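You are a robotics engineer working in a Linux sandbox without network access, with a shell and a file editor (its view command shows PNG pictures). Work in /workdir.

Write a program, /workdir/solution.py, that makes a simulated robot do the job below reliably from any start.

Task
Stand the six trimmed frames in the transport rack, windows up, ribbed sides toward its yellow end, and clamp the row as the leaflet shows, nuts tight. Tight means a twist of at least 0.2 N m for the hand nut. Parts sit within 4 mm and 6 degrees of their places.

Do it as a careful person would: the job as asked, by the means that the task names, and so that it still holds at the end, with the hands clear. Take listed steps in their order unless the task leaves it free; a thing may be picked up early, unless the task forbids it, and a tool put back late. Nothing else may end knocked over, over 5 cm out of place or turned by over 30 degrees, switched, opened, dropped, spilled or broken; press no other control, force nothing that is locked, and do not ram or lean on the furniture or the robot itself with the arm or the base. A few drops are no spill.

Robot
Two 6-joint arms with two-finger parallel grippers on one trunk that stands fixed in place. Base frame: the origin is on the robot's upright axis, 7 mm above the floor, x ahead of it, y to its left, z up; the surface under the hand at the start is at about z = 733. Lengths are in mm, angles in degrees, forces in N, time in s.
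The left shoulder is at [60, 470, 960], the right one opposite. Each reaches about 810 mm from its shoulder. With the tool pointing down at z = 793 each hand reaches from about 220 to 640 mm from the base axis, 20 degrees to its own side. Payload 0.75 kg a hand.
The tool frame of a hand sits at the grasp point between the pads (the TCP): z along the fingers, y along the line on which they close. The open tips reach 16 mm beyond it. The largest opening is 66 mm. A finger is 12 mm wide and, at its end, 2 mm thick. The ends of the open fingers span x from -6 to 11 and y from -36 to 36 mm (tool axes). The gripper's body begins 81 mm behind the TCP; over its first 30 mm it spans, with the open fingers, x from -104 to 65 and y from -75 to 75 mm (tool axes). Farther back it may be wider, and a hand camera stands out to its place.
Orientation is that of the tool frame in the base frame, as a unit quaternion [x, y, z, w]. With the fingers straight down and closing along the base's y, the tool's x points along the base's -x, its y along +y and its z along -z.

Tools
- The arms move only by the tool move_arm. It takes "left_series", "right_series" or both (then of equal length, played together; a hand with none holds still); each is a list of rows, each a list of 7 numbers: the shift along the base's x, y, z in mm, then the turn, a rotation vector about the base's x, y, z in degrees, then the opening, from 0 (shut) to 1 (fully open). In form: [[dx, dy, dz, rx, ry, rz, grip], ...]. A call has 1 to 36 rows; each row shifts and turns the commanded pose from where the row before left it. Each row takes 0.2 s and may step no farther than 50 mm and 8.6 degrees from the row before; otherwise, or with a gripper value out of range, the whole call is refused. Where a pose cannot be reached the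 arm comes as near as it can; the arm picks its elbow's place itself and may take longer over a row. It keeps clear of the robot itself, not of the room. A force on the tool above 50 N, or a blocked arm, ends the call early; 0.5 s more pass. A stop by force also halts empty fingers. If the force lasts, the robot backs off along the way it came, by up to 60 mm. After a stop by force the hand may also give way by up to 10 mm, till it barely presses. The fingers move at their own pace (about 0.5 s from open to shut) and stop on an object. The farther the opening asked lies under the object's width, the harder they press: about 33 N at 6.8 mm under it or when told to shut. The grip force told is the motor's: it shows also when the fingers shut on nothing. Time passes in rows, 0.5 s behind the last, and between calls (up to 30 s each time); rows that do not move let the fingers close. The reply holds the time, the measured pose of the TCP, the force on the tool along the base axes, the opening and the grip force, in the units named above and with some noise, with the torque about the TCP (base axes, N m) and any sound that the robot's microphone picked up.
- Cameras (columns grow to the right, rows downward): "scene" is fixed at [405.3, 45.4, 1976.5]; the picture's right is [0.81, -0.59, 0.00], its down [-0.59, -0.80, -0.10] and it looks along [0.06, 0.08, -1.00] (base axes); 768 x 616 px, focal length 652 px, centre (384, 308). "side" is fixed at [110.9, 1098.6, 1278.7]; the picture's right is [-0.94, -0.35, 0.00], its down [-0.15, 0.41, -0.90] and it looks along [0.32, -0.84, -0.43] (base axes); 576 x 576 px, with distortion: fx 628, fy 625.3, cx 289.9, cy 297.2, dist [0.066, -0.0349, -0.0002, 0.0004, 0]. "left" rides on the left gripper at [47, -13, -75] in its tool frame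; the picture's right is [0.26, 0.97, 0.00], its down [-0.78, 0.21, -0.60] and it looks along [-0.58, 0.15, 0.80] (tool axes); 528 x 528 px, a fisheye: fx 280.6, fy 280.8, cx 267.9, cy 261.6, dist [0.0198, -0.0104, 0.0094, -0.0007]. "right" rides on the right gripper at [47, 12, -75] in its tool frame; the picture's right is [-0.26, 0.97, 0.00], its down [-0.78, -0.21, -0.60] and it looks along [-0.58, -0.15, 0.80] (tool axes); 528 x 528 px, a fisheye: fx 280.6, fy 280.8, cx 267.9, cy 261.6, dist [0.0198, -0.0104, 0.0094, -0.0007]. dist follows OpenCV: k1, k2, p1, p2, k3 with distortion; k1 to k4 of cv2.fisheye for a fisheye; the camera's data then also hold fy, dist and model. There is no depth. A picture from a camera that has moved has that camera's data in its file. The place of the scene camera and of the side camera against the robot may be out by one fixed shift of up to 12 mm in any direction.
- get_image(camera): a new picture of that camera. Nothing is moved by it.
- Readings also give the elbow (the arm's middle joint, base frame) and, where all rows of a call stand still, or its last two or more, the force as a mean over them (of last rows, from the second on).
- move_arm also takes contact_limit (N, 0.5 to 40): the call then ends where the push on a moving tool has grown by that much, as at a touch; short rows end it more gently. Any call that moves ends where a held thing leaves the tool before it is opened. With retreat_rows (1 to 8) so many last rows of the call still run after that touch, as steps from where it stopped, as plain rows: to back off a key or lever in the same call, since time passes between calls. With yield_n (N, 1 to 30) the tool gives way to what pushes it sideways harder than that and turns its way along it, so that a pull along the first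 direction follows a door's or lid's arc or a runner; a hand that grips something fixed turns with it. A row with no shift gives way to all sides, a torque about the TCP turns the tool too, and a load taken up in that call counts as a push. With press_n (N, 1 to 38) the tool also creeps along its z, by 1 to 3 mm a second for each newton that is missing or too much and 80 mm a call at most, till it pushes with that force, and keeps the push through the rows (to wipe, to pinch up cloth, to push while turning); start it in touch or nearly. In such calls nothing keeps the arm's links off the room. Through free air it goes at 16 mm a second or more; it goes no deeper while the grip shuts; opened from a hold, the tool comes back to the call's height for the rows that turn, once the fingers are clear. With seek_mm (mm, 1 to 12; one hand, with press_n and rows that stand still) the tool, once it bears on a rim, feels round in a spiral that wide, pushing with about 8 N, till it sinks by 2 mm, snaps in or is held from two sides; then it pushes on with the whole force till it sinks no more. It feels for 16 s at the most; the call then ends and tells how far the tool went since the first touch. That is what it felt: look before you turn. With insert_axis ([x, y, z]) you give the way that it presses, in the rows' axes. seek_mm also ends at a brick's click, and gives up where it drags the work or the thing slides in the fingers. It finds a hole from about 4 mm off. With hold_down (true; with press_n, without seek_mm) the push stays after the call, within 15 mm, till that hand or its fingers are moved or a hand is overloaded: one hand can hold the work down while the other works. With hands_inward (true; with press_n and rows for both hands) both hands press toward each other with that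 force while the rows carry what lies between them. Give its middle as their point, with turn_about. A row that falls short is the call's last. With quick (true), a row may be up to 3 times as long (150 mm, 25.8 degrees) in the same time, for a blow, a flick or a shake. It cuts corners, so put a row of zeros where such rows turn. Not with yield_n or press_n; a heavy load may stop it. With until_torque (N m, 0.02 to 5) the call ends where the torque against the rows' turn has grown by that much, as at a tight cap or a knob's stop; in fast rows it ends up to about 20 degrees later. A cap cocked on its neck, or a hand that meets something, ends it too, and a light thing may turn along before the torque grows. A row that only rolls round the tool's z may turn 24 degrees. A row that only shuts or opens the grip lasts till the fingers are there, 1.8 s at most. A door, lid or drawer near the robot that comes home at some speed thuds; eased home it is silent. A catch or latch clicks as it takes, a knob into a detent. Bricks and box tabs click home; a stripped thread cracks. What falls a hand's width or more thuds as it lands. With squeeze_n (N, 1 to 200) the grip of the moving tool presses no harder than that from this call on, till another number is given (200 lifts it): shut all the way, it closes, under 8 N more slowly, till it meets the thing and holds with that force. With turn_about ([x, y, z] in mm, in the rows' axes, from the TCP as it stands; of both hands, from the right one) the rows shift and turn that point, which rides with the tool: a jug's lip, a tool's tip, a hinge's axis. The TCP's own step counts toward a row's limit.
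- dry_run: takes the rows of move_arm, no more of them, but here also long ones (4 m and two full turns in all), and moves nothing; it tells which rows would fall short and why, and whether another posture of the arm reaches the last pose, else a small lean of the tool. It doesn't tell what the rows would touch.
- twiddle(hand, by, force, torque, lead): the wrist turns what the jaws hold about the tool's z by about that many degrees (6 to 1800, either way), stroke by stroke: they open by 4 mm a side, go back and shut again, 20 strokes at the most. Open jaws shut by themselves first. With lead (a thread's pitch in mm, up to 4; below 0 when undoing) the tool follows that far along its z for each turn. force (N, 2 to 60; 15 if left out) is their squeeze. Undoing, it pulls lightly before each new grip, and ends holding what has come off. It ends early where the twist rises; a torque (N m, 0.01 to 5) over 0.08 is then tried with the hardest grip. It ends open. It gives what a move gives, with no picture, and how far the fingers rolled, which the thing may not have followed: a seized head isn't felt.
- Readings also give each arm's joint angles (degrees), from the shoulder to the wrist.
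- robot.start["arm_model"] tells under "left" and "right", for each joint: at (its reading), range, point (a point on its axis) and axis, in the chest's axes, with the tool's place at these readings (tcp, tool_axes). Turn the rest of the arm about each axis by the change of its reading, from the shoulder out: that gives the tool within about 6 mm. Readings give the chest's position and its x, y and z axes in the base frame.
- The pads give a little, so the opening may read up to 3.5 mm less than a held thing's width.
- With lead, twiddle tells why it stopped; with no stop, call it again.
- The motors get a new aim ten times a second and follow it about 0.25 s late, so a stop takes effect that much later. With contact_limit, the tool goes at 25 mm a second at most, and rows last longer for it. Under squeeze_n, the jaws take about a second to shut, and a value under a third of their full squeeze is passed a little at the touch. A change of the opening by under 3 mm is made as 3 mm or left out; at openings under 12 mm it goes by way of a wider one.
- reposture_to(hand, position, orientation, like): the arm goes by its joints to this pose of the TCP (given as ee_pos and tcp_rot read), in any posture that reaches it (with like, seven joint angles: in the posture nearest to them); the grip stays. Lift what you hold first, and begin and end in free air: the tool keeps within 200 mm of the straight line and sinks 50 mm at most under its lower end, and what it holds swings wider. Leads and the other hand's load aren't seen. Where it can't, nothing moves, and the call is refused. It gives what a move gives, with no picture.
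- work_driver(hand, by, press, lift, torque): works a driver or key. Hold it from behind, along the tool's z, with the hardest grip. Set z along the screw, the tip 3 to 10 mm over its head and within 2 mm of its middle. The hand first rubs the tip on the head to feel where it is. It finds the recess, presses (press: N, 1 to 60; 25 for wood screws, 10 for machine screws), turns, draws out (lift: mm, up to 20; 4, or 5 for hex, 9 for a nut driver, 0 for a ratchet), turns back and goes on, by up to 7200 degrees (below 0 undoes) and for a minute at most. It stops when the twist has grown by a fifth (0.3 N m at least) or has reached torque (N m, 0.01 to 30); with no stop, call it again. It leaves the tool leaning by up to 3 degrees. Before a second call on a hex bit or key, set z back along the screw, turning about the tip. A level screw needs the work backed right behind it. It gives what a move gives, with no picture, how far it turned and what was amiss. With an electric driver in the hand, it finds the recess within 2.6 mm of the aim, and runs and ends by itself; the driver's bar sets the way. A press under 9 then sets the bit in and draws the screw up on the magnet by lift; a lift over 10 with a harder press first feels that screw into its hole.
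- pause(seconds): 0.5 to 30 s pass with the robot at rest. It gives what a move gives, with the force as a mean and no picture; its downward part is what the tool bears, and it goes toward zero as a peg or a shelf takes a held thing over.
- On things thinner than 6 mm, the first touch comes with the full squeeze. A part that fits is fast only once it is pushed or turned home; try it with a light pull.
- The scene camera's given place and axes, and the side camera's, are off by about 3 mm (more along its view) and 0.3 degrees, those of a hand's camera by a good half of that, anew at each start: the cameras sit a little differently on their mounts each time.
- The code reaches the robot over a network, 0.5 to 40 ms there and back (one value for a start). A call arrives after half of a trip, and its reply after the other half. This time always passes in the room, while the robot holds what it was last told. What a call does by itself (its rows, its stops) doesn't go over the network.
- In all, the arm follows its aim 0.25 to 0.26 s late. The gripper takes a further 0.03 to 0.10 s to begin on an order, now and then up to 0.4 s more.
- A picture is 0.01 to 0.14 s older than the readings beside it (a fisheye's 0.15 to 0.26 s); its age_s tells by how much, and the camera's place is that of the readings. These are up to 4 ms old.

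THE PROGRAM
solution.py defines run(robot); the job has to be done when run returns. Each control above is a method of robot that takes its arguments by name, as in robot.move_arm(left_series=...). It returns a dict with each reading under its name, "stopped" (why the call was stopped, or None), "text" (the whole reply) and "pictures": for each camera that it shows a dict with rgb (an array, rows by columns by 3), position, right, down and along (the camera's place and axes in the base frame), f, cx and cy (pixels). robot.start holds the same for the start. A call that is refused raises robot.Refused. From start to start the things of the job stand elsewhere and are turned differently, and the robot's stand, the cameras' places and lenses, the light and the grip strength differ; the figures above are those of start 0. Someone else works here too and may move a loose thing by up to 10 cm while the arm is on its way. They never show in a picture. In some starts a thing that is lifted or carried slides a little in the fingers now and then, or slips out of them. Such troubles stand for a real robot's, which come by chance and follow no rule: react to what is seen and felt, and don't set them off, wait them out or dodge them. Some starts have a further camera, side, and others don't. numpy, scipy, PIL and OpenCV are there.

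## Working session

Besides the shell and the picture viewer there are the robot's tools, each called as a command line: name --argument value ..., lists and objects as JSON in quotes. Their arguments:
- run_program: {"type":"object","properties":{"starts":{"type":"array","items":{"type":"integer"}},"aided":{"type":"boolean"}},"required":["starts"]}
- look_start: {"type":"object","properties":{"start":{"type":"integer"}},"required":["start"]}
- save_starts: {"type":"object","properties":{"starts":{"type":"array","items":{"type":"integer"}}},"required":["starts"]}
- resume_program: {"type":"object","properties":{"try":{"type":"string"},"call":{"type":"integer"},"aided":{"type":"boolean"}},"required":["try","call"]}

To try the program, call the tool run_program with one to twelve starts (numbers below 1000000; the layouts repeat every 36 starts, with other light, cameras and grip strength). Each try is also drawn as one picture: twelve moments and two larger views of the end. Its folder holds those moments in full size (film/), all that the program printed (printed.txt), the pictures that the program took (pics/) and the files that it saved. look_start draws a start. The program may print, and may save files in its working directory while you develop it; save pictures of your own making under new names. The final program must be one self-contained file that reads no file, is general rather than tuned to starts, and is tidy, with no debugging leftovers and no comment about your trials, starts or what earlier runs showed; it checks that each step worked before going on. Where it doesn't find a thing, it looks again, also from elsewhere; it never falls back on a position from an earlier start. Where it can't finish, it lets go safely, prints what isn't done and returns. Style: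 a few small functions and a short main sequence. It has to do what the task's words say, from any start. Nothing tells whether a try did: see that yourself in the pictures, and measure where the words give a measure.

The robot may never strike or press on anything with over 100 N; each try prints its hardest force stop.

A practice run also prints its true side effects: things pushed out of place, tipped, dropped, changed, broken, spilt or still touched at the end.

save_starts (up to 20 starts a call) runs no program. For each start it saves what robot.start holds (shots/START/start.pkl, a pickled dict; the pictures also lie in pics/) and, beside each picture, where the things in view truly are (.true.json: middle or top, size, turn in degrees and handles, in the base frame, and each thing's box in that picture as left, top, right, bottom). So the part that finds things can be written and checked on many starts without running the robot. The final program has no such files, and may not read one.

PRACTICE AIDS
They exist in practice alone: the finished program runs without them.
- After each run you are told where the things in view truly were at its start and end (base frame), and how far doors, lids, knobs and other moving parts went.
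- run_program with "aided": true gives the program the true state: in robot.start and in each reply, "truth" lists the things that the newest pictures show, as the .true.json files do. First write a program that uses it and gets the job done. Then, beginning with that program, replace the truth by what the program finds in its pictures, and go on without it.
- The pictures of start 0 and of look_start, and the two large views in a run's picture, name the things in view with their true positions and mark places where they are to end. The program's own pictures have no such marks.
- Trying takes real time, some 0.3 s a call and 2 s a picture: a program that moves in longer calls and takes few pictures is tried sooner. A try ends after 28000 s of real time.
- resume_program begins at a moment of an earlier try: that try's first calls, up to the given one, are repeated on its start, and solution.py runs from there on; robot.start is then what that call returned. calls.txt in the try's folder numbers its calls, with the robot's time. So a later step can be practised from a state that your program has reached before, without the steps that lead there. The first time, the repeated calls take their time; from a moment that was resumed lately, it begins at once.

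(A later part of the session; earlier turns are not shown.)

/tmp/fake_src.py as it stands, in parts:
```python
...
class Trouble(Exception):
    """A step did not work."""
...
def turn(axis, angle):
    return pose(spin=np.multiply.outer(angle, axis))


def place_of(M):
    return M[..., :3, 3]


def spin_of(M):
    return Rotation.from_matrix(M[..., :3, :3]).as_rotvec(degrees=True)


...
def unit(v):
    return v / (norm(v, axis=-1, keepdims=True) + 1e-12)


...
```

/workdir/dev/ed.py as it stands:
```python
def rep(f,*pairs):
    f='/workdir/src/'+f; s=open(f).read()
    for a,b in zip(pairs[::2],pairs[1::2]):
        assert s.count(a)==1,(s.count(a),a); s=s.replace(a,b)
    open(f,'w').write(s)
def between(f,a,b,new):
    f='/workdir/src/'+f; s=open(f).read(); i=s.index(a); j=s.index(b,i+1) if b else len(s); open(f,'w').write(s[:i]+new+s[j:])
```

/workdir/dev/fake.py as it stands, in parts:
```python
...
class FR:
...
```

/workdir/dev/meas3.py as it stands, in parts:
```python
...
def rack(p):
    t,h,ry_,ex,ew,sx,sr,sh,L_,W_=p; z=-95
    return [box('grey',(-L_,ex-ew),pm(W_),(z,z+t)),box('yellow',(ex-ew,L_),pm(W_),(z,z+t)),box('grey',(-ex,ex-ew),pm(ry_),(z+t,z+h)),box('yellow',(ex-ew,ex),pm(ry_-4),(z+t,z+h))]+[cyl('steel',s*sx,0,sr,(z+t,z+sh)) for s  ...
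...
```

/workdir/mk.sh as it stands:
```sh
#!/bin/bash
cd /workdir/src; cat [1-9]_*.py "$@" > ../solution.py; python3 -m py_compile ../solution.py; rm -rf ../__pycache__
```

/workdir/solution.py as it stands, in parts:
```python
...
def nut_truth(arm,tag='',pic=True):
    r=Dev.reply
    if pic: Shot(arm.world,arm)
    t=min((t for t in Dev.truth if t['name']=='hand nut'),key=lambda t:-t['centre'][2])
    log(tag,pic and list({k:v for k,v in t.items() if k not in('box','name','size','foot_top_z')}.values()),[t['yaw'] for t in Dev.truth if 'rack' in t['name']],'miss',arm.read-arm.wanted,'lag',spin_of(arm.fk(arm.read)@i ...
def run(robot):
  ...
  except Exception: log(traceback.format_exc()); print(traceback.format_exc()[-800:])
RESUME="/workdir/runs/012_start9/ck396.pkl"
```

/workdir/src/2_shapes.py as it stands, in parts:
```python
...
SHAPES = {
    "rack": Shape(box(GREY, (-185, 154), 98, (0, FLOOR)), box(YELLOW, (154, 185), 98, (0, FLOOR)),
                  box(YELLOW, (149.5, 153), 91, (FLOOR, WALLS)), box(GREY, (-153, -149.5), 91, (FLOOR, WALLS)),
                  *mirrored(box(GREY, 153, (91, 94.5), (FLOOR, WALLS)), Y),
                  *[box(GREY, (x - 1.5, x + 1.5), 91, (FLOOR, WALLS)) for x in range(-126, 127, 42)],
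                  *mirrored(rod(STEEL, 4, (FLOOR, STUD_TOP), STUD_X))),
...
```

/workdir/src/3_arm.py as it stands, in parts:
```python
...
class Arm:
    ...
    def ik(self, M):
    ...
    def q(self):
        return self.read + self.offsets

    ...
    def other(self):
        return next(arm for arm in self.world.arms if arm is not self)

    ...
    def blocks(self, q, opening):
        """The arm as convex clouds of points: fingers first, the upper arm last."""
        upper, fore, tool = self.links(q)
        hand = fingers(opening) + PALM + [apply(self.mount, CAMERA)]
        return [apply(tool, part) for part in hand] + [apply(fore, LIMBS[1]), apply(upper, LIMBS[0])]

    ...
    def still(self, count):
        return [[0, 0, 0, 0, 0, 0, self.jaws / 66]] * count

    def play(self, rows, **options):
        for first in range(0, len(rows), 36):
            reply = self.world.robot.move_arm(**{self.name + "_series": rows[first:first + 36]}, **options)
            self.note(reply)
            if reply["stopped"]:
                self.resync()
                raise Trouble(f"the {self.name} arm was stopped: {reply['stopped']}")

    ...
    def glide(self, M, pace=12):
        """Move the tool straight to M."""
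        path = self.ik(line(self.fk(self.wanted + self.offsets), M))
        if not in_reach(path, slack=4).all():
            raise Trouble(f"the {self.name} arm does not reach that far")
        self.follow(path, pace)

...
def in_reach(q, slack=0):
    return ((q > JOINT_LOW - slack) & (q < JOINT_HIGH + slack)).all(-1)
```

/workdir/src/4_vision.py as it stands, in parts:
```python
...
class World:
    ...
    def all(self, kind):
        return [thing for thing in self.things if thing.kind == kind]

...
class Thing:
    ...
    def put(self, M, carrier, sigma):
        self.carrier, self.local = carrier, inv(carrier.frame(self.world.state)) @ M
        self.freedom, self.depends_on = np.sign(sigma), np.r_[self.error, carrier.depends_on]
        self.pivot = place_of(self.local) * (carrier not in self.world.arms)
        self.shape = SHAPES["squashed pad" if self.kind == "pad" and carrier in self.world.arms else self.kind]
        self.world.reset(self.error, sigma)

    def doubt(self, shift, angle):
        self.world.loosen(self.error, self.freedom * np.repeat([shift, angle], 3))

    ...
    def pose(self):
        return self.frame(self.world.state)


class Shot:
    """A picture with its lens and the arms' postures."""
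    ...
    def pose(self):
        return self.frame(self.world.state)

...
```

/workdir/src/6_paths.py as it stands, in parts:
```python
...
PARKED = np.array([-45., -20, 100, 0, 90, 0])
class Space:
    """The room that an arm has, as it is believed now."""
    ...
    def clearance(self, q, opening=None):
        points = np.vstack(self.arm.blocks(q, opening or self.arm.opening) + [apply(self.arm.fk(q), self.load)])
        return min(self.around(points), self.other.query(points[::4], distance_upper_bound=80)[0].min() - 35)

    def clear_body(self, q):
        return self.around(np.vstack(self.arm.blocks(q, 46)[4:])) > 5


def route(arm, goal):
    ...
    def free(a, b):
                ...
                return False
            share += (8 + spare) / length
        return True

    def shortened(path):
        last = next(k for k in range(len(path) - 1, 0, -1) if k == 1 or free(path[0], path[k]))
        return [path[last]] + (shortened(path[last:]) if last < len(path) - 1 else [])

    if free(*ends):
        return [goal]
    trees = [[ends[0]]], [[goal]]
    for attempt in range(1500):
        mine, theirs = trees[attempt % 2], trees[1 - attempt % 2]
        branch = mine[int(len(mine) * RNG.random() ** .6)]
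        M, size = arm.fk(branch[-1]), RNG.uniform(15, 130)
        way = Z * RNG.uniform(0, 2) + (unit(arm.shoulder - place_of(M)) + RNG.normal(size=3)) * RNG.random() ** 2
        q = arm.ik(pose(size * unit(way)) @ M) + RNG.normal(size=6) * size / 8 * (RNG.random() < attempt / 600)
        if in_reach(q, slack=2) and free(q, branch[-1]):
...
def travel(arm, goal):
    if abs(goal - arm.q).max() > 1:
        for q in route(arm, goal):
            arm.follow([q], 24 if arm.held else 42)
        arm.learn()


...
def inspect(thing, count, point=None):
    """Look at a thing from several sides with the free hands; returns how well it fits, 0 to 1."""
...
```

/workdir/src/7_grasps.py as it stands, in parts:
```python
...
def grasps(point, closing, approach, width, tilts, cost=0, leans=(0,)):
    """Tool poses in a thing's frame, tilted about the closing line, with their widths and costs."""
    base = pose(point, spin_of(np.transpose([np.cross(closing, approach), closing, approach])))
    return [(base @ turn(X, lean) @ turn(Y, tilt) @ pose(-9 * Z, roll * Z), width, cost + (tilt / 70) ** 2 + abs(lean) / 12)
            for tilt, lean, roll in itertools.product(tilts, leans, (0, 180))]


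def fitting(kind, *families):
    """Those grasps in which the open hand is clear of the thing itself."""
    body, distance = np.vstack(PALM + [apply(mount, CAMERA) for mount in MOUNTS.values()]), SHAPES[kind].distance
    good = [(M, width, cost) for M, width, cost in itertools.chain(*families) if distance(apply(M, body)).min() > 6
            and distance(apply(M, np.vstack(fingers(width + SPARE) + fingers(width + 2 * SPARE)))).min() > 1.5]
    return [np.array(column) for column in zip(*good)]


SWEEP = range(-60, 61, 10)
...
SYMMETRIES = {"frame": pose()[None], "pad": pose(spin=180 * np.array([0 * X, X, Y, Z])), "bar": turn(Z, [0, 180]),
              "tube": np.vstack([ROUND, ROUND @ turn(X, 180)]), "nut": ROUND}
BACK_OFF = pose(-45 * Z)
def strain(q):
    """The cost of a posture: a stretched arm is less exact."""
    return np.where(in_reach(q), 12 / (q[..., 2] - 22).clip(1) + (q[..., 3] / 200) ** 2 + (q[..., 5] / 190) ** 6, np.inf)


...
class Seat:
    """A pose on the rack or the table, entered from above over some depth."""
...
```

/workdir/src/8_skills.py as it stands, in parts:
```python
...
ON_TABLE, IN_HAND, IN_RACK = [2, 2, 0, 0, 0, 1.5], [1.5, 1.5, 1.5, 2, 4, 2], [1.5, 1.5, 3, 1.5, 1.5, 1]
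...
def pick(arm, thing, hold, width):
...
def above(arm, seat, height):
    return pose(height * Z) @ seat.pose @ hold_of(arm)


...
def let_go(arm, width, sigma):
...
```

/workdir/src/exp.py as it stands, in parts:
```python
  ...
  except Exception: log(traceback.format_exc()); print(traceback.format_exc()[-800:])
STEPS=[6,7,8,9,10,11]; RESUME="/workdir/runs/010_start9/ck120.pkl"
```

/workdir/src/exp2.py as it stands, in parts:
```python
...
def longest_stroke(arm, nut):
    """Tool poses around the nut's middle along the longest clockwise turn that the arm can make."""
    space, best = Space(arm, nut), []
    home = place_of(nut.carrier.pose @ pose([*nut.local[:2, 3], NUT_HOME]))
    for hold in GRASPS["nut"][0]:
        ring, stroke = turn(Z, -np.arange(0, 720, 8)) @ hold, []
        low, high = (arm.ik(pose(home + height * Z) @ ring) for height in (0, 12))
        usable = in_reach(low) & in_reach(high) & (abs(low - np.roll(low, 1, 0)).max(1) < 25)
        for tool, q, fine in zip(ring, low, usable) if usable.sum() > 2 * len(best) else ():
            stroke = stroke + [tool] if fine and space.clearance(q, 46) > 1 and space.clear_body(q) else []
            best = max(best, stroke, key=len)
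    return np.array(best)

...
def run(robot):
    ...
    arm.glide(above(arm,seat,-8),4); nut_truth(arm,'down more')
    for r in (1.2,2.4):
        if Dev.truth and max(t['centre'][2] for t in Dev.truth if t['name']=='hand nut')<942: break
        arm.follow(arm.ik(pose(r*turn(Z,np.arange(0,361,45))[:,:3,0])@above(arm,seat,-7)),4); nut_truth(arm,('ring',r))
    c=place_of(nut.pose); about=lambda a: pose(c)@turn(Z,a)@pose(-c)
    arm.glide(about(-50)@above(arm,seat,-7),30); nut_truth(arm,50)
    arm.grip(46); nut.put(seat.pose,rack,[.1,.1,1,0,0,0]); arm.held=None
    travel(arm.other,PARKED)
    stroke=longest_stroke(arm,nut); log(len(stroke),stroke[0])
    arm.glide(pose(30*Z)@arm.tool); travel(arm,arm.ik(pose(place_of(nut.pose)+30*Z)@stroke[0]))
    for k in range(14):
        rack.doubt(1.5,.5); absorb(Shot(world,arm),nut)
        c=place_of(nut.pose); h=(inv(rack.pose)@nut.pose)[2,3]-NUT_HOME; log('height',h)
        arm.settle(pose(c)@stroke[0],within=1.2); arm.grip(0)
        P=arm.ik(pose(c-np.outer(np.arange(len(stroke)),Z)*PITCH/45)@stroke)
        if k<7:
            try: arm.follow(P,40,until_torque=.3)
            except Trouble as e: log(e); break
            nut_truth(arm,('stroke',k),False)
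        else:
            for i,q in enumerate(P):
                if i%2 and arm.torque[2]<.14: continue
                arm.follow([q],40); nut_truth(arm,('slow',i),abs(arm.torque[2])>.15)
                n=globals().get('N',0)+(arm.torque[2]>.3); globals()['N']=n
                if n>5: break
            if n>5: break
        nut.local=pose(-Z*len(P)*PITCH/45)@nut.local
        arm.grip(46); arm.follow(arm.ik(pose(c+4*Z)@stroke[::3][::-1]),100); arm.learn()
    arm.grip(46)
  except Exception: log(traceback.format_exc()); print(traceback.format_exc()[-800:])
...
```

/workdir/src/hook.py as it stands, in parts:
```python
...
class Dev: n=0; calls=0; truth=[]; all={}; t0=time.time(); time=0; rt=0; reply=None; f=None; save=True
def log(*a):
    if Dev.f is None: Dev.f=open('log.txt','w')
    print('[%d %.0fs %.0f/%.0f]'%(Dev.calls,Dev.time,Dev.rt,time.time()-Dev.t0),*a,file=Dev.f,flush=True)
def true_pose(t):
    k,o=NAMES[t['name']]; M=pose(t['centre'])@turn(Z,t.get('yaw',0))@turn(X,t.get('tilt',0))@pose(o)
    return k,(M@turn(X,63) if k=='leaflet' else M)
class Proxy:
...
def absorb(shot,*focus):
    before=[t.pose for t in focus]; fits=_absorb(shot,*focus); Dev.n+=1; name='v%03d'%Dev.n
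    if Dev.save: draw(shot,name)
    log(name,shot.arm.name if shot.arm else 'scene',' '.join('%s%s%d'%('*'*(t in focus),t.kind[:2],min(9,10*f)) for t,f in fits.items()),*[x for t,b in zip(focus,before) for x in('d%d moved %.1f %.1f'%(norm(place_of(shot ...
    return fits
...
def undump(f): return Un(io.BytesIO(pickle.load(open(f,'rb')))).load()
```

```bash
cd /workdir; cat runs/016_start9/log.txt | cut -c1-230 | tr -s ' '| sed 's/\.0\([],]\)/\1/g'
```

```text
[399 1037s 4/6] v001 left ra8 fr6 fr9 pa8 ba9 *nu9 le9 d103 moved 2.4 1.5 err [ 3.9 -0.1 -0.5 -0. 4.6 0.6]
[399 1037s 4/6] [-1.62 1.11 0.69 -0.73 -1.36 -0.07]
[405 1046s 11/13] hover [[459, 209, 947], -81, 1] [-81] miss [0. 0. 0. 0. 0. 0.] lag 0.0 open 28.7 T -0.03
[407 1048s 16/17] down more [[461, 208, 940], -81, 0] [-81] miss [-0.13 -0.68 -0.2 0.24 0.03 -0.06] lag 0.11 open 28.7 T 0.02
[409 1051s 22/24] 50 [[461, 208, 940], -130, 0] [-81] miss [ 0.07 -0.54 -0.2 0.31 0.17 0.11] lag 0.1 open 28.7 T 0.12
[411 1060s 27/35] 20 [[ 0.62 -0.79 -0. 0. ]
 [-0.79 -0.62 0. -0. ]
 [-0. 0. -1. 11.5 ]
 [ 0. 0. 0. 1. ]]
[414 1072s 34/43] v002 left ra9 fr5 fr9 fr8 pa9 tu7 ba9 *nu8 bo8 le9 d129 moved 0.6 0.0 err [ 2.4 0.5 0.5 -0. 0. 49. ]
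[414 1072s 34/43] height 9.573590005625078
[417 1083s 53/62] ('stroke', 0) False [-81] miss [-0. 0.08 0.12 0.02 0.03 0.31] lag 0.32 open 28.1 T 0.05
[420 1087s 57/67] v003 left ra8 fr5 fr9 fr9 pa9 tu7 ba8 *nu7 bo7 le9 d102 moved 0.2 0.0 err [ 2.5 0.3 1. -0. -0. -159.9]
[420 1087s 57/67] height 8.983579895437288
[423 1096s 72/82] ('stroke', 1) False [-81] miss [-0.08 -0.12 0.24 -0.06 -0.1 0.47] lag 0.54 open 28.1 T 0.04
[426 1100s 76/87] v004 left ra9 fr3 fr9 fr8 pa9 tu8 ba9 *nu7 bo8 le9 d103 moved 1.0 0.2 err [ 2.3 1. 0.4 -0. 0. -9.1]
[426 1100s 76/87] height 8.419197854967365
[429 1109s 91/102] ('stroke', 2) False [-81] miss [ 0.02 -0.01 0.23 -0.07 -0.21 -0.01] lag -0.05 open 28.1 T 0.08
[432 1113s 95/107] v005 left ra6 fr3 fr9 fr8 pa9 tu7 ba8 *nu7 bo7 le9 d103 moved 0.3 0.1 err [ 2.6 0.1 0.9 0. 0. 141.8]
[432 1113s 95/107] height 7.926841511852331
[435 1122s 110/122] ('stroke', 3) False [-81] miss [-0.06 -0.04 0.2 0.12 0.02 0.46] lag 0.54 open 28.1 T 0.06
[438 1126s 114/128] v006 left ra9 fr4 fr9 fr8 pa9 tu7 ba8 *nu7 bo8 le9 d104 moved 0.3 0.0 err [ 2.9 -0. 0.4 -0. 0. -68.2]
[438 1126s 114/128] height 7.404709359284425
[441 1138s 135/149] ('stroke', 4) False [-81] miss [-0.09 -0.03 0.17 -0.04 -0.02 0.12] lag 0.21 open 28.1 T 0.03
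[444 1142s 139/154] v007 left ra9 fr8 fr9 fr9 pa9 tu6 ba8 *nu7 bo7 le9 d104 moved 0.8 0.2 err [ 2.6 0.4 0.9 0. 0. 81.6]
[444 1142s 139/154] height 6.895746159841906
[448 1153s 157/171] ('stroke', 5) False [-81] miss [ 0.05 -0. 0.12 -0.03 -0. 0.49] lag 0.43 open 28.4 T 0.08
[451 1158s 161/176] v008 left ra6 fr8 fr9 fr8 pa9 tu5 ba8 *nu7 bo8 le9 d104 moved 0.5 0.2 err [ 3.1 0.3 0.5 -0. -0. -128.2]
[451 1158s 161/176] height 6.489146244583935
[454 1166s 176/191] ('stroke', 6) False [-81] miss [-0.05 -0.05 -0.02 0.04 0.4 0.49] lag 0.55 open 28.1 T 0.05
[457 1171s 180/196] v009 left ra8 fr8 fr9 fr8 pa9 tu7 ba8 *nu7 bo8 le9 d103 moved 0.4 0.1 err [ 2.4 0.6 0.9 -0. 0. 21.7]
[457 1171s 180/196] height 5.981103502312976
[460 1175s 186/203] ('slow', 0) False [-81] miss [ 0.05 -0.09 0.13 0. -0.22 0.47] lag 0.42 open 28.2 T 0.01
[461 1177s 189/205] ('slow', 2) False [-81] miss [ 0.1 -0.09 0.13 -0.07 -0.19 0.68] lag 0.57 open 28.2 T 0.07
[462 1178s 192/208] ('slow', 4) False [-81] miss [ 0.13 -0.01 0. -0.07 0.02 0.42] lag 0.27 open 28.2 T 0.07
[463 1179s 194/210] ('slow', 6) False [-81] miss [ 0.1 -0.07 0.12 -0.05 -0.09 0.39] lag 0.28 open 28.2 T 0.05
[464 1180s 197/213] ('slow', 8) False [-81] miss [ 0.12 -0.03 0.09 -0.09 -0.03 0.51] lag 0.37 open 28.2 T 0.07
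[465 1181s 199/215] ('slow', 10) False [-81] miss [ 0.11 -0.06 0.14 -0.08 -0.08 0.7 ] lag 0.57 open 28.2 T 0.08
[466 1182s 202/218] ('slow', 12) False [-81] miss [ 0.1 0. 0.03 -0.08 0.11 0.8 ] lag 0.69 open 28.2 T 0.06
[467 1183s 204/221] ('slow', 14) False [-81] miss [ 0.1 -0.03 0.07 -0.12 0.1 0.36] lag 0.24 open 28.1 T 0.04
[468 1184s 207/223] ('slow', 16) False [-81] miss [ 0.09 -0.04 0.07 -0.17 0.1 0.29] lag 0.17 open 28.1 T 0.04
[469 1186s 209/226] ('slow', 18) False [-81] miss [ 0.1 -0.06 0.1 -0.24 0.1 0.64] lag 0.5 open 28.1 T 0.09
[472 1190s 213/230] v010 left ra8 fr8 fr9 fr8 pa9 tu6 ba8 *nu7 bo7 le9 d102 moved 0.3 0.1 err [ 2.6 0.7 0.4 0. 0. 162.6]
[472 1190s 213/230] height 5.433076487000221
[475 1194s 219/236] ('slow', 0) False [-81] miss [ 0.07 0.15 -0. -0.1 -0.09 -0.06] lag -0.15 open 28.1 T 0.03
[476 1196s 221/238] ('slow', 2) False [-81] miss [ 0.09 0.07 0.11 -0.08 -0.22 0.11] lag -0.0 open 28.1 T 0.07
[477 1197s 224/241] ('slow', 4) False [-81] miss [ 0.12 0.08 0.09 -0.07 -0.16 0.16] lag 0.03 open 28.1 T 0.09
[478 1198s 226/243] ('slow', 6) False [-81] miss [ 0.13 0.1 0.06 -0.09 -0.1 0.43] lag 0.28 open 28.1 T 0.05
[479 1199s 228/245] ('slow', 8) False [-81] miss [ 0.06 0.1 0.07 0.01 -0.1 -0.24] lag -0.3 open 28.1 T 0.0
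[480 1200s 231/248] ('slow', 10) False [-81] miss [ 0.08 0.04 0.16 -0.09 -0.2 0.3 ] lag 0.21 open 28.1 T 0.09
[481 1202s 233/250] ('slow', 12) False [-81] miss [ 0.04 0.01 0.21 -0.1 -0.25 -0.05] lag -0.12 open 28.1 T 0.07
[482 1203s 235/252] ('slow', 14) False [-81] miss [ 0.03 0.1 0.04 -0.13 -0.01 0.19] lag 0.13 open 28.1 T 0.05
[483 1204s 238/255] ('slow', 16) False [-81] miss [ 0. 0.01 0.17 -0.08 -0.11 0.07] lag 0.05 open 28.1 T 0.07
[484 1205s 240/257] ('slow', 18) False [-81] miss [-0.02 0.02 0.15 -0.14 -0.08 0.15] lag 0.15 open 28.1 T 0.07
[487 1209s 245/263] v011 left ra7 fr8 fr9 fr9 pa9 tu6 ba8 *nu7 bo7 le9 d103 moved 1.4 0.2 err [ 2.9 0.3 0.9 -0. 0. -52.5]
[487 1209s 245/263] height 4.959092914311896
[490 1214s 250/268] ('slow', 0) False [-81] miss [ 0. -0.09 0.11 0.01 -0.1 0.11] lag 0.11 open 28.6 T 0.01
[491 1215s 253/271] ('slow', 2) False [-81] miss [ 0.01 -0.03 0.05 0.03 -0.05 0.25] lag 0.25 open 28.6 T 0.06
[492 1216s 255/273] ('slow', 4) False [-81] miss [ 0.01 0.01 -0.03 0.04 0.05 0.44] lag 0.44 open 28.6 T 0.06
[493 1218s 258/276] ('slow', 6) False [-81] miss [ 0.01 -0.03 0.05 0.05 -0.03 0.44] lag 0.44 open 28.6 T 0.08
[494 1219s 261/278] ('slow', 8) False [-81] miss [ 0.05 -0.09 0.13 -0.04 -0.13 0.27] lag 0.21 open 28.6 T 0.07
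[495 1220s 263/281] ('slow', 10) False [-81] miss [ 0.04 0.01 -0.02 0.01 0.07 0.62] lag 0.57 open 28.4 T 0.06
[496 1221s 266/283] ('slow', 12) False [-81] miss [ 0.04 0. 0. -0.01 0.05 0.15] lag 0.11 open 28.4 T 0.07
[497 1222s 268/286] ('slow', 14) False [-81] miss [ 0.06 -0.01 0.02 -0.04 0.06 0.42] lag 0.36 open 28.4 T 0.05
[498 1223s 271/289] ('slow', 16) False [-81] miss [ 0.09 -0.09 0.13 -0.14 -0.06 0.51] lag 0.4 open 28.2 T 0.07
[499 1224s 274/291] ('slow', 18) False [-81] miss [ 0.01 -0.07 0.11 -0.03 0. 0.3 ] lag 0.28 open 28.2 T 0.07
[502 1229s 278/296] v012 left ra5 fr8 fr9 fr9 pa9 tu6 ba8 *nu7 bo8 le9 d103 moved 0.3 0.1 err [ 2.2 0.2 0.5 0. 0. 93.4]
[502 1229s 278/296] height 4.587602201330242
[505 1234s 284/302] ('slow', 0) False [-82] miss [-0.01 -0.06 0.12 -0.02 -0.36 0. ] lag 0.01 open 28.7 T 0.01
[506 1235s 287/306] ('slow', 2) False [-82] miss [-0.01 -0.08 0.11 0.16 -0.29 0.12] lag 0.16 open 28.7 T 0.01
[507 1236s 290/308] ('slow', 4) False [-82] miss [-0. -0.07 0.11 0.19 -0.21 0.08] lag 0.11 open 28.7 T 0.07
[508 1237s 292/311] ('slow', 6) False [-82] miss [-0.01 -0.09 0.17 0.23 -0.27 0.07] lag 0.12 open 28.7 T 0.07
[509 1238s 295/313] ('slow', 8) False [-82] miss [-0. -0.11 0.22 0.27 -0.3 0.17] lag 0.22 open 28.7 T 0.03
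[510 1239s 297/316] ('slow', 10) False [-82] miss [ 0.02 -0.09 0.18 0.23 -0.16 0.3 ] lag 0.32 open 28.7 T 0.06
[511 1240s 300/318] ('slow', 12) False [-82] miss [-0.02 -0.07 0.14 0.31 -0.03 0.03] lag 0.11 open 28.7 T 0.07
[512 1242s 303/321] ('slow', 14) False [-82] miss [ 0.07 -0.21 0.33 0.05 -0.12 0.53] lag 0.47 open 28.7 T 0.11
[513 1243s 305/324] ('slow', 16) False [-82] miss [ 0.03 -0.21 0.31 0.02 -0.09 0.31] lag 0.28 open 28.7 T 0.04
[514 1244s 308/326] ('slow', 18) False [-82] miss [-0.02 -0.15 0.2 -0.03 -0.01 0.26] lag 0.28 open 28.7 T 0.09
[517 1248s 311/331] v013 left ra7 fr8 fr9 fr9 pa9 tu6 ba8 *nu7 bo7 le9 d103 moved 1.0 0.0 err [ 3.2 0.2 1. -0. 0. -122.6]
[517 1248s 311/331] height 4.088017728974364
[523 1256s 319/339] ('slow', 0) False [-82] miss [-0.03 0.02 -0.13 0.12 0.03 -0.04] lag 0.01 open 28.7 T -0.08
[524 1258s 321/341] ('slow', 2) False [-82] miss [-0. -0.11 0.04 0.15 -0.08 0.13] lag 0.16 open 28.7 T 0.08
[525 1259s 324/344] ('slow', 4) False [-82] miss [ 0. -0.15 0.13 0.19 -0.15 0.41] lag 0.44 open 28.7 T 0.07
[526 1260s 326/346] ('slow', 6) False [-82] miss [ 0.06 -0.15 0.12 0.09 -0.1 0.49] lag 0.44 open 28.7 T 0.12
[527 1261s 329/349] ('slow', 8) False [-82] miss [ 0.02 -0.06 -0.02 0.16 0.09 0.21] lag 0.22 open 28.7 T 0.06
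[528 1262s 331/351] ('slow', 10) False [-82] miss [ 0.03 -0.11 0.07 0.16 0.07 0.32] lag 0.32 open 28.7 T 0.08
[529 1263s 334/354] ('slow', 12) False [-82] miss [ 0.04 -0.09 0.02 0.07 0.2 0.25] lag 0.22 open 28.7 T 0.07
[530 1264s 336/356] ('slow', 14) False [-82] miss [-0. -0.07 -0. 0.03 0.22 0.35] lag 0.36 open 28.7 T 0.05
[531 1266s 339/359] ('slow', 16) False [-82] miss [ 0.03 -0.09 0.03 -0.18 0.2 0.46] lag 0.4 open 28.7 T 0.09
[532 1267s 341/361] ('slow', 18) False [-82] miss [-0.06 -0.09 0.03 -0.09 0.25 0.35] lag 0.39 open 28.7 T 0.05
[535 1271s 345/366] v014 left ra6 fr8 fr9 fr9 pa9 tu6 ba8 *nu7 bo7 le9 d103 moved 1.1 0.2 err [ 3.1 0.7 0.6 -0. 0. 21.2]
[535 1271s 345/366] height 3.61464597107431
[538 1276s 352/372] ('slow', 0) False [-82] miss [-0.01 0.12 0. 0.02 0.03 -0.01] lag 0.01 open 28.2 T 0.0
[539 1277s 355/375] ('slow', 2) False [-82] miss [ 0.02 0.15 -0.08 0.02 0.12 0.17] lag 0.16 open 28.2 T 0.07
[540 1278s 357/378] ('slow', 4) False [-82] miss [ 0. 0.11 -0.01 0.01 0.04 0.2 ] lag 0.2 open 28.2 T 0.06
[541 1279s 360/381] ('slow', 6) False [-82] miss [ 0.01 0.06 0.06 0.01 -0.03 0.13] lag 0.12 open 28.2 T 0.02
[542 1280s 362/383] ('slow', 8) False [-82] miss [ 0.03 0.12 -0.02 -0.05 0.07 0. ] lag -0.04 open 28.1 T 0.07
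[543 1282s 365/386] ('slow', 10) False [-82] miss [ 0.03 0.09 0.01 -0.07 0.04 0.11] lag 0.06 open 28.1 T 0.03
[544 1283s 367/388] ('slow', 12) False [-82] miss [ 0.03 0.07 0.05 -0.1 0.01 0.27] lag 0.22 open 28.1 T 0.07
[545 1284s 370/391] ('slow', 14) False [-82] miss [ 0. 0.13 -0.06 -0.06 0.15 0.02] lag 0.01 open 28.1 T 0.02
[546 1285s 373/393] ('slow', 16) False [-82] miss [-0.02 0.08 0.01 -0.03 0.07 0.04] lag 0.06 open 28.1 T 0.06
[547 1286s 377/397] ('slow', 18) False [-82] miss [-0.05 0.08 0.03 0.01 0.04 0.09] lag 0.15 open 28.1 T 0.04
[550 1290s 380/402] v015 left ra9 fr8 fr9 fr9 pa8 tu6 ba8 *nu7 bo7 le9 d103 moved 0.4 0.0 err [ 2.5 0.9 1.1 0. 0. 162.1]
[550 1290s 380/402] height 3.101133769716057
[553 1295s 386/408] ('slow', 0) False [-82] miss [-0.03 0.17 0.06 0.13 -0.21 -0.05] lag 0.01 open 28.1 T 0.0
[554 1297s 389/410] ('slow', 2) False [-82] miss [ 0.04 0.2 0.01 0.02 -0.13 0.29] lag 0.25 open 28.1 T 0.06
[555 1298s 391/413] ('slow', 4) False [-82] miss [ 0.06 0.14 0.12 0.03 -0.23 0.49] lag 0.44 open 28.1 T 0.07
[556 1299s 393/415] ('slow', 6) False [-82] miss [ 0.07 0.15 0.14 0.01 -0.2 0.76] lag 0.7 open 28.1 T 0.1
[557 1300s 396/417] ('slow', 8) False [-82] miss [ 0.09 0.18 0.09 -0.05 -0.1 0.47] lag 0.37 open 28.1 T 0.06
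[558 1301s 398/420] ('slow', 10) False [-82] miss [ 0.01 0.12 0.2 0.09 -0.2 0.06] lag 0.06 open 28.1 T 0.07
[559 1302s 400/422] ('slow', 12) False [-82] miss [ 0.04 0.14 0.14 -0.01 -0.07 0.27] lag 0.22 open 28.1 T 0.07
[560 1303s 403/425] ('slow', 14) False [-82] miss [-0.04 0.16 0.06 0.1 0.01 -0.05] lag 0.01 open 28.1 T 0.04
[561 1304s 406/427] ('slow', 16) False [-82] miss [-0.03 0.11 0.13 -0.03 -0.08 0.26] lag 0.29 open 28.1 T 0.04
[562 1306s 408/430] ('slow', 18) False [-82] miss [-0.08 0.15 0.09 0.05 0. 0.06] lag 0.15 open 28.1 T 0.06
```

```bash
cd /workdir/src && PYTHONPATH=../dev python3 - <<'E'
from ed import *
rep('exp2.py','turn(Z, -np.arange(0, 720, 8)) @ hold, []','pose(2 * Z) @ turn(Z, -np.arange(0, 720, 8)) @ hold, []','if k<7:','if h>2.2:',"log(len(stroke),stroke[0])","log(len(stroke),stroke[0],[place_of(inv(rack.pose)@t.pose) for t in world.things if t.carrier is rack])",
"if i%2 and","if i%3 and")
E
cd ..; ./mk.sh hook.py exp2.py
```

```text
(no output)
```

resume_program --try "012_start9" --call 396 --aided true

```text
start 9: the program ran to its end; ended at 1291 s after 110 calls; force stops 0; side effects: none; picture: runs/017_start9/film.png
truly, at the start (base frame, mm): transport rack middle [487.0, 42.0, 840.0], turned -81.0 degrees; trimmed frame middle [422.0, 261.0, 820.0], turned 12.0 degrees; trimmed frame middle [493.0, 387.0, 820.0], turned -169.0 degrees; trimmed frame middle [406.0, 431.0, 820.0], turned 11.0 degrees; trimmed frame middle [468.0, 539.0, 820.0], turned -148.0 degrees; trimmed frame middle [401.0, -287.0, 763.0], turned -76.0 degrees; trimmed frame middle [683.0, -267.0, 763.0], turned 179.0 degrees; foam pad middle [304.0, 118.0, 790.0], turned 14.0 degrees; spacer tube middle [230.0, 462.0, 833.0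], turned -92.0 degrees; foam pad middle [362.0, -74.0, 790.0], turned 6.0 degrees; spacer tube middle [228.0, 402.0, 833.0], turned -92.0 degrees; hold-down bar middle [271.0, 16.0, 753.0], turned -80.0 degrees; hand nut middle [222.0, 283.0, 753.0], turned 9.0 degrees; hand nut middle [330.0, 343.0, 753.0], turned -173.0 degrees; peg board middle [229.0, 432.0, 765.0], turned -92.0 degrees
truly, at the end (base frame, mm): transport rack middle [488.0, 43.0, 840.0], turned -81.0 degrees; trimmed frame middle [465.0, 145.0, 833.0], turned 9.0 degrees; trimmed frame middle [493.0, 387.0, 820.0], turned -169.0 degrees; trimmed frame middle [406.0, 431.0, 820.0], turned 11.0 degrees; trimmed frame middle [468.0, 539.0, 820.0], turned -148.0 degrees; trimmed frame middle [497.0, -61.0, 833.0], turned 9.0 degrees; trimmed frame middle [683.0, -267.0, 763.0], turned 179.0 degrees; foam pad middle [466.0, 181.0, 803.0], turned 98.0 degrees; spacer tube middle [514.0, -122.0, 836.0], turned 159.0 degrees; foam pad middle [513.0, -93.0, 809.0], turned -80.0 degrees; spacer tube middle [462.0, 210.0, 836.0], turned -134.0 degrees; hold-down bar middle [487.0, 44.0, 916.0], turned -81.0 degrees; hand nut middle [222.0, 283.0, 753.0], turned 9.0 degrees; hand nut middle [461.0, 209.0, 932.0], turned -103.0 degrees; leaflet middle [736.0, 134.0, 878.0], turned -66.0 degrees; peg board middle [228.0, 432.0, 765.0], turned -91.0 degrees
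```

```bash
cd /workdir; cat runs/017_start9/log.txt | cut -c1-330 | tr -s ' '| sed 's/\.0\([],]\)/\1/g' | grep -v "v0\|T 0.0"
```

```text
[399 1037s 6/8] [-1.6 1.03 0.7 -0.77 -1.37 -0.07]
[411 1053s 30/32] 50 [[460, 208, 940], -131, 0] [-81] miss [ 0.25 -0.45 -0.34 0. 0.47 0.49] lag 0.28 open 28.7 T 0.11
[413 1062s 36/38] 42 [[ 0.58 -0.79 0.21 -1.9 ]
 [-0.74 -0.62 -0.27 2.43]
 [ 0.34 0. -0.94 12.96]
 [ 0. 0. 0. 1. ]] [array([-104.59, 0.81, 87.61]), array([104.55, 0.27, 87.17]), array([-138.84, 0.64, 57.02]), array([167.37, -0.55, 92.49]), array([139.02, 2.95, 64.6 ]), array([-168.56, 0.15, 91.59]), array([ -1.02, -0.08, 171.61]), array([-168., -0., 195.])]
[417 1072s 41/45] height 9.184775222728149
[425 1103s 93/98] height 7.910056678720821
[433 1134s 142/147] height 6.725212202829198
[443 1167s 192/198] height 5.515964639277399
[451 1200s 245/252] height 4.33095223400278
[459 1230s 300/308] height 3.1694568651164445
[467 1262s 353/362] height 1.986697937918393
[474 1271s 369/378] ('slow', 6) [[459, 209, 933], 8, 0] [-81] miss [-0.13 -0.17 0.11 0.4 0.05 0.03] lag 0.26 open 28.1 T 0.17
[475 1272s 372/381] ('slow', 7) False [-81] miss [-0.12 -0.15 0.06 0.35 0.11 0.25] lag 0.41 open 28.1 T 0.14
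[477 1273s 376/385] ('slow', 8) [[459, 209, 933], -8, 0] [-81] miss [-0.12 -0.14 0.03 0.31 0.17 -0. ] lag 0.13 open 28.1 T 0.16
[479 1275s 380/389] ('slow', 9) [[459, 209, 933], -17, 0] [-81] miss [-0.08 -0.13 -0.01 0.2 0.2 0.09] lag 0.14 open 28.1 T 0.21
[481 1276s 383/392] ('slow', 10) [[459, 209, 933], -24, 0] [-81] miss [-0.11 -0.12 0.04 0.38 0.13 0.33] lag 0.45 open 28.1 T 0.22
[482 1277s 386/395] ('slow', 11) False [-81] miss [-0.1 0.06 -0.25 0.35 0.45 0.07] lag 0.09 open 28.1 T 0.14
[484 1278s 389/398] ('slow', 12) [[459, 209, 933], -41, 0] [-81] miss [-0.08 -0.11 -0.03 0.21 0.19 0.03] lag 0.08 open 28.1 T 0.16
[486 1279s 393/402] ('slow', 13) [[459, 209, 933], -49, 0] [-81] miss [-0.04 0.29 -0.68 0.15 0.86 -0.18] lag -0.33 open 28.1 T 0.18
[487 1280s 395/404] ('slow', 14) False [-81] miss [-0.13 -0.26 0.24 0.35 -0.06 0.23] lag 0.39 open 28.1 T 0.14
[489 1282s 399/408] ('slow', 15) [[459, 209, 932], -65, 0] [-81] miss [-0.03 0.35 -0.77 0.15 0.92 0.14] lag -0.01 open 28.1 T 0.26
[491 1283s 402/411] ('slow', 16) [[459, 209, 932], -72, 0] [-81] miss [-0.04 -0.3 0.25 0.09 -0.1 0.49] lag 0.52 open 28.1 T 0.16
[493 1284s 405/414] ('slow', 17) [[459, 209, 932], -81, 0] [-81] miss [-0.1 0.15 -0.45 0.25 0.6 0.3 ] lag 0.32 open 28.1 T 0.21
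[495 1285s 408/417] ('slow', 18) [[459, 209, 932], -88, 0] [-81] miss [-0.15 -0.24 0.17 0.43 0.02 0.93] lag 1.03 open 28.1 T 0.38
[497 1286s 411/421] ('slow', 19) [[459, 209, 932], -94, 0] [-81] miss [ 0.03 -0.03 -0.17 -0.01 0.43 1.41] lag 1.28 open 28.1 T 0.48
[499 1286s 415/424] ('slow', 20) [[459, 209, 932], -99, 0] [-81] miss [-0.16 0.27 -0.58 0.4 0.94 1.54] lag 1.6 open 28.2 T 0.58
[501 1288s 418/427] ('slow', 21) [[459, 209, 932], -102, 0] [-81] miss [-0.14 0.02 -0.1 0.3 0.79 1.6 ] lag 1.67 open 28.6 T 0.6
[503 1289s 421/430] ('slow', 22) [[459, 209, 932], -102, 0] [-81] miss [-0.24 -0.18 0.25 0.11 0.86 0.7 ] lag 0.97 open 28.1 T 0.32
[505 1290s 424/433] ('slow', 23) [[461, 209, 932], -103, 0] [-81] miss [-0.46 -0.24 0.36 -0. 0.75 1.51] lag 1.96 open 27.9 T 0.49
```

```bash
cd /workdir/src && cp exp2.py ../dev/exp_nut.py && cat > exp2.py <<'E'
def tr(arm,thing,tag):
    Shot(arm.world); c=[t for t in Dev.truth if true_pose(t)[0]==thing.kind]
    t=c and min(c,key=lambda t:norm(t['centre']-place_of(thing.pose)))
    log(tag,t and [t[k] for k in('centre','yaw','tilt','foot_top_z')],'est',place_of(thing.pose),'open',arm.opening)
def trial(world,thing,fam,tag,wait=12):
    best=[]
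    for arm in world.arms:
        sp=Space(arm,thing); sp.other=cKDTree(np.vstack(arm.other.blocks(PARKED,66)))
        for M,w,c in zip(*fitting(thing.kind,fam)):
            for S in SYMMETRIES[thing.kind]:
                T=thing.pose@S@M; q=arm.ik(np.array([T,T@BACK_OFF,pose(45*Z)@T]))
                if in_reach(q).all() and sp.clearance(q[0],w+6)>.5 and sp.clear_body(q[0]) and sp.clearance(q[1],w+6)>5: best.append((c+strain(q[0]),arm,S@M,w))
    if not best: return log(tag,'no grasp')
    _,arm,hold,w=min(best,key=lambda b:b[0]); M=thing.pose
    log(tag,arm.name,(M@hold)[:3,2])
    try:
        pick(arm,thing,hold,w); tr(arm,thing,'lifted')
        arm.glide(pose(60*Z)@arm.tool,24); tr(arm,thing,'higher')
        arm.play(arm.still(wait*5)); tr(arm,thing,'waited')
    except Trouble as e: log(e)
    arm.glide(M@hold); 
    if arm.held: thing.put(M,arm,IN_HAND); let_go(arm,w,[5,5,0,0,0,3])
    absorb(Shot(world,arm),thing)
def run(robot):
  try:
    robot=Proxy(robot)
    world=undump(RESUME); world.robot=robot; Dev.calls=int(RESUME.split('ck')[-1][:-4])
    world.depends_on=world.height; rack=world.all('rack')[0]
    for a in world.arms: a.depends_on=a.joint_error
    for t in world.things: t.shape=SHAPES[t.kind]; t.depends_on=np.r_[t.error,t.carrier.depends_on]
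    bar=world.all('bar')[0]
    pad=min(world.all('pad'),key=lambda t:t.pose[1,3])
    trial(world,pad,grasps((0,80,37),X,-unit(Y+Z),20,(-30,30)),'pad corner')
    fr=min(world.all('frame'),key=lambda t:norm(place_of(t.pose)-(406,431,820)))
    trial(world,fr,grasps((80,45,-6),Z,-X,24,range(-60,61,10))+grasps((-80,12,-6),Z,X,24,range(-60,61,10)),'frame side')
    for x in (50,90,140): trial(world,bar,grasps((x,0,3),Y,-Z,30,SWEEP),('bar',x))
  except Exception: log(traceback.format_exc()); print(traceback.format_exc()[-800:])
RESUME="/workdir/runs/010_start9/ck120.pkl"
E
cd ..; ./mk.sh hook.py exp2.py
```

```text
(no output)
```

resume_program --try "010_start9" --call 120 --aided true

```text
start 9: the program ran to its end; ended at 364 s after 22 calls; force stops 0; side effects: none; picture: runs/018_start9/film.png
truly, at the start (base frame, mm): transport rack middle [487.0, 42.0, 840.0], turned -81.0 degrees; trimmed frame middle [422.0, 261.0, 820.0], turned 12.0 degrees; trimmed frame middle [493.0, 387.0, 820.0], turned -169.0 degrees; trimmed frame middle [406.0, 431.0, 820.0], turned 11.0 degrees; trimmed frame middle [468.0, 539.0, 820.0], turned -148.0 degrees; trimmed frame middle [401.0, -287.0, 763.0], turned -76.0 degrees; trimmed frame middle [683.0, -267.0, 763.0], turned 179.0 degrees; foam pad middle [304.0, 118.0, 790.0], turned 14.0 degrees; spacer tube middle [230.0, 462.0, 833.0], turned -92.0 degrees; foam pad middle [362.0, -74.0, 790.0], turned 6.0 degrees; spacer tube middle [228.0, 402.0, 833.0], turned -92.0 degrees; hold-down bar middle [271.0, 16.0, 753.0], turned -80.0 degrees; hand nut middle [222.0, 283.0, 753.0], turned 9.0 degrees; hand nut middle [330.0, 343.0, 753.0], turned -173.0 degrees; peg board middle [229.0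, 432.0, 765.0], turned -92.0 degrees
truly, at the end (base frame, mm): transport rack middle [487.0, 42.0, 840.0], turned -81.0 degrees; trimmed frame middle [465.0, 144.0, 833.0], turned 9.0 degrees; trimmed frame middle [493.0, 387.0, 820.0], turned -169.0 degrees; trimmed frame middle [406.0, 431.0, 820.0], turned 11.0 degrees; trimmed frame middle [468.0, 539.0, 820.0], turned -148.0 degrees; trimmed frame middle [497.0, -62.0, 833.0], turned 9.0 degrees; trimmed frame middle [683.0, -267.0, 763.0], turned 179.0 degrees; foam pad middle [304.0, 118.0, 790.0], turned 14.0 degrees; spacer tube middle [230.0, 462.0, 833.0], turned -92.0 degrees; foam pad middle [362.0, -75.0, 790.0], turned 6.0 degrees; spacer tube middle [228.0, 402.0, 833.0], turned -92.0 degrees; hold-down bar middle [271.0, 16.0, 753.0], turned -80.0 degrees; hand nut middle [222.0, 283.0, 753.0], turned 9.0 degrees; hand nut middle [330.0, 343.0, 753.0], turned -173.0 degrees; red knob middle [212.0, 880.0, 755.0], turned -79.0 degrees; white cog middle [318.0, 907.0, 755.0], turned 101.0 degrees
```

```bash
cd /workdir; cat runs/018_start9/log.txt | cut -c1-330 | tr -s ' '| sed 's/\.0\([],]\)/\1/g' | grep -v "v0\|T 0.0"
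```

```text
[120 0s 0/0] pad corner right [-0.03 0.26 -0.97]
[130 335s 13/14] gripped 9.5 [0.14 0.39 0.09]
[131 338s 15/16] lifted [ 0.03 0.09 0.12 0.08 -0.44 -0.14] [ 0.37 0.61 -1.04]
[133 338s 18/20] lifted [[363, -74, 835], 6, 1, [789, 880]] est [364.7 -72.54 834.2 ] open 9.5
[135 341s 20/22] higher [[364, -75, 893], 6, 1, [848, 939]] est [365.1 -73.67 893.63] open 9.5
[138 354s 31/33] waited [[364, -75, 894], 6, 1, [848, 939]] est [365.1 -73.67 893.63] open 9.5
[142 364s 39/42] frame side no grasp
[142 364s 39/42] ('bar', 50) no grasp
[142 364s 39/42] ('bar', 90) no grasp
[142 364s 39/42] ('bar', 140) no grasp
```

```bash
cd /workdir/src && PYTHONPATH=../dev python3 - <<'E'
from ed import *
between('exp2.py',"    pad=min(","  except Exception","""    arm=world.arms[0]; arm.glide(pose(30*Z)@arm.tool); s=Seat(world,pose((330,343,753.5))@turn(Z,spin_of(arm.held.pose)[2]),0); travel(arm,arm.ik(above(arm,s,30))); arm.glide(above(arm,s,0)); let_go(arm,30,ON_TABLE)
    for fr in world.all('frame'):
        if fr.pose[1,3]>300: trial(world,fr,grasps((80,45,-6),Z,-X,24,range(-60,61,10))+grasps((-80,12,-6),Z,X,24,range(-60,61,10)),'frame side',6)
    for x in (42,84,120): trial(world,bar,grasps((x,0,3),Y,-Z,30,SWEEP),('bar',x),6); bar.doubt(2,1); inspect(bar,1)
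""")
rep('exp2.py','010_start9/ck120','012_start9/ck396')
E
cd ..; ./mk.sh hook.py exp2.py
```

```text
(no output)
```

resume_program --try "012_start9" --call 396 --aided true

```text
start 9: the program ran to its end; ended at 1044 s after 4 calls; force stops 1, the hardest at 60 N; side effects: row nut is still touched; picture: runs/019_start9/film.png
truly, at the start (base frame, mm): transport rack middle [487.0, 42.0, 840.0], turned -81.0 degrees; trimmed frame middle [422.0, 261.0, 820.0], turned 12.0 degrees; trimmed frame middle [493.0, 387.0, 820.0], turned -169.0 degrees; trimmed frame middle [406.0, 431.0, 820.0], turned 11.0 degrees; trimmed frame middle [468.0, 539.0, 820.0], turned -148.0 degrees; trimmed frame middle [401.0, -287.0, 763.0], turned -76.0 degrees; trimmed frame middle [683.0, -267.0, 763.0], turned 179.0 degrees; foam pad middle [304.0, 118.0, 790.0], turned 14.0 degrees; spacer tube middle [230.0, 462.0, 833.0], turned -92.0 degrees; foam pad middle [362.0, -74.0, 790.0], turned 6.0 degrees; spacer tube middle [228.0, 402.0, 833.0], turned -92.0 degrees; hold-down bar middle [271.0, 16.0, 753.0], turned -80.0 degrees; hand nut middle [222.0, 283.0, 753.0], turned 9.0 degrees; hand nut middle [330.0, 343.0, 753.0], turned -173.0 degrees; peg board middle [229.0, 432.0, 765.0], turned -92.0 degrees
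truly, at the end (base frame, mm): transport rack middle [487.0, 42.0, 840.0], turned -81.0 degrees; trimmed frame middle [465.0, 144.0, 833.0], turned 9.0 degrees; trimmed frame middle [494.0, 387.0, 820.0], turned -169.0 degrees; trimmed frame middle [406.0, 431.0, 820.0], turned 11.0 degrees; trimmed frame middle [468.0, 539.0, 820.0], turned -148.0 degrees; trimmed frame middle [497.0, -62.0, 833.0], turned 9.0 degrees; trimmed frame middle [683.0, -267.0, 763.0], turned 179.0 degrees; foam pad middle [466.0, 180.0, 803.0], turned 99.0 degrees; spacer tube middle [514.0, -123.0, 836.0], turned 159.0 degrees; foam pad middle [514.0, -94.0, 809.0], turned -80.0 degrees; spacer tube middle [461.0, 208.0, 836.0], turned -133.0 degrees; hold-down bar middle [487.0, 43.0, 916.0], turned -81.0 degrees; hand nut middle [222.0, 283.0, 753.0], turned 9.0 degrees; hand nut middle [338.0, 338.0, 811.0], turned -79.0 degrees; peg board middle [228.0, 432.0, 765.0], turned -91.0 degrees; leaflet middle [736.0, 134.0, 878.0], turned -66.0 degrees
et_go(arm,30,ON_TABLE)
                                                                                                                                ~~~~~~^^^^^^^^^^^^^^^^^^^^^^^^^^^^^
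  File "solution.py", line 715, in travel
    arm.follow([q], 24 if arm.held else 42)
    ~~~~~~~~~~^^^^^^^^^^^^^^^^^^^^^^^^^^^^^
  File "solution.py", line 333, in follow
    self.play(rows + self.still(1), quick=quick, **options)
    ~~~~~~~~~^^^^^^^^^^^^^^^^^^^^^^^^^^^^^^^^^^^^^^^^^^^^^^
  File "solution.py", line 311, in play
    raise Trouble(f"the {self.name} arm was stopped: {reply['stopped']}")
<run_path>.Trouble: the left arm was stopped: stopped in row 11 (left hand): the force on the tool passed its limit at 60 N (the readings are from after the stop); the commanded pose is now the measured one
```

```bash
cd /workdir; cat runs/019_start9/log.txt | cut -c1-330 | tr -s ' '| sed 's/\.0\([],]\)/\1/g' | grep -v "v0\|T 0.0"
```

```text
[399 1044s 10/11] REPLY {'stopped': 'stopped in row 11 (left hand): the force on the tool passed its limit at 60 N (the readings are from after the stop); the commanded pose is now the measured one', 'stops so far': '1, the hardest at 60 N', 'stopped in row 11 (left hand)': 'the force on the tool passed its limit at 60 N (the re
[400 1044s 10/12] REPLY {'stops so far': '1, the hardest at 60 N'}
[400 1044s 10/12] Traceback (most recent call last):
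 File "solution.py", line 1068, in run
 arm=world.arms[0]; arm.glide(pose(30*Z)@arm.tool); s=Seat(world,pose((330,343,753.5))@turn(Z,spin_of(arm.held.pose)[2]),0); travel(arm,arm.ik(above(arm,s,30))); arm.glide(above(arm,s,0)); let_go(arm,30,ON_TABLE)
 ~~~~~~^^^^^^^^^^^^^^^^^^^^^^^^^^^^^
 File "solution.py", line 715, in travel
 arm.follow([q], 24 if arm.held else 42)
 ~~~~~~~~~~^^^^^^^^^^^^^^^^^^^^^^^^^^^^^
 File "solution.py", line 333, in follow
 self.play(rows + self.still(1), quick=quick, **options)
 ~~~~~~~~~^^^^^^^^^^^^^^^^^^^^^^^^^^^^^^^^^^^^^^^^^^^^^^
 File "solution.py", line 311, in play
 raise Trouble(f"the {self.name} arm was stopped: {reply['stopped']}")
<run_path>.Trouble: the left arm was stopped: stopped in row 11 (left hand): the force on the tool passed its limit at 60 N (the readings are from after the stop); the commanded pose is now the measured one
```

```bash
cd /workdir/dev && cat > t2.py <<'E'
import sys; sys.argv=['x']
exec(open('fake.py').read().split("if __name__")[0])
w=undump('/workdir/runs/012_start9/ck396.pkl'); w.robot=FR(9)
for t in w.things: t.shape=SHAPES[t.kind]
arm=w.arms[0]; S=Space(arm)
for a in [spin_of(arm.held.pose)[2]]+list(range(0,360,45)):
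    print(a,[round(S.clearance(arm.ik(above(arm,Seat(w,pose(p)@turn(Z,a),0),30)))) for p in [(330,343,753.5),(290,140,753.5)]],in_reach(arm.ik(above(arm,Seat(w,pose((290,140,753.5))@turn(Z,a),0),30))))
E
python3 t2.py; cd ../src;  PYTHONPATH=../dev python3 - <<'E'
from ed import *
rep('6_paths.py','''    if free(*ends):
''','''    if tight[1] < -2 or not in_reach(goal, slack=4):
        raise Trouble(f"the {arm.name} arm has no room at its goal")
    if free(*ends):
''')
rep('exp2.py',"s=Seat(world,pose((330,343,753.5))@turn(Z,spin_of(arm.held.pose)[2]),0);","s=next(s for a in range(0,360,20) for s in [Seat(world,pose((290,140,753.5))@turn(Z,a),0)] if in_reach(arm.ik(above(arm,s,30))) and Space(arm).clearance(arm.ik(above(arm,s,20)))>15);")
E
cd ..; ./mk.sh hook.py exp2.py
```

```text
-81.01647299990164 [-6, 16] True
0 [-5, 18] True
45 [-4, 7] True
90 [2, 28] False
135 [-5, 19] True
180 [7, 31] True
225 [1, 6] True
270 [-3, 7] True
315 [-4, -4] True
```

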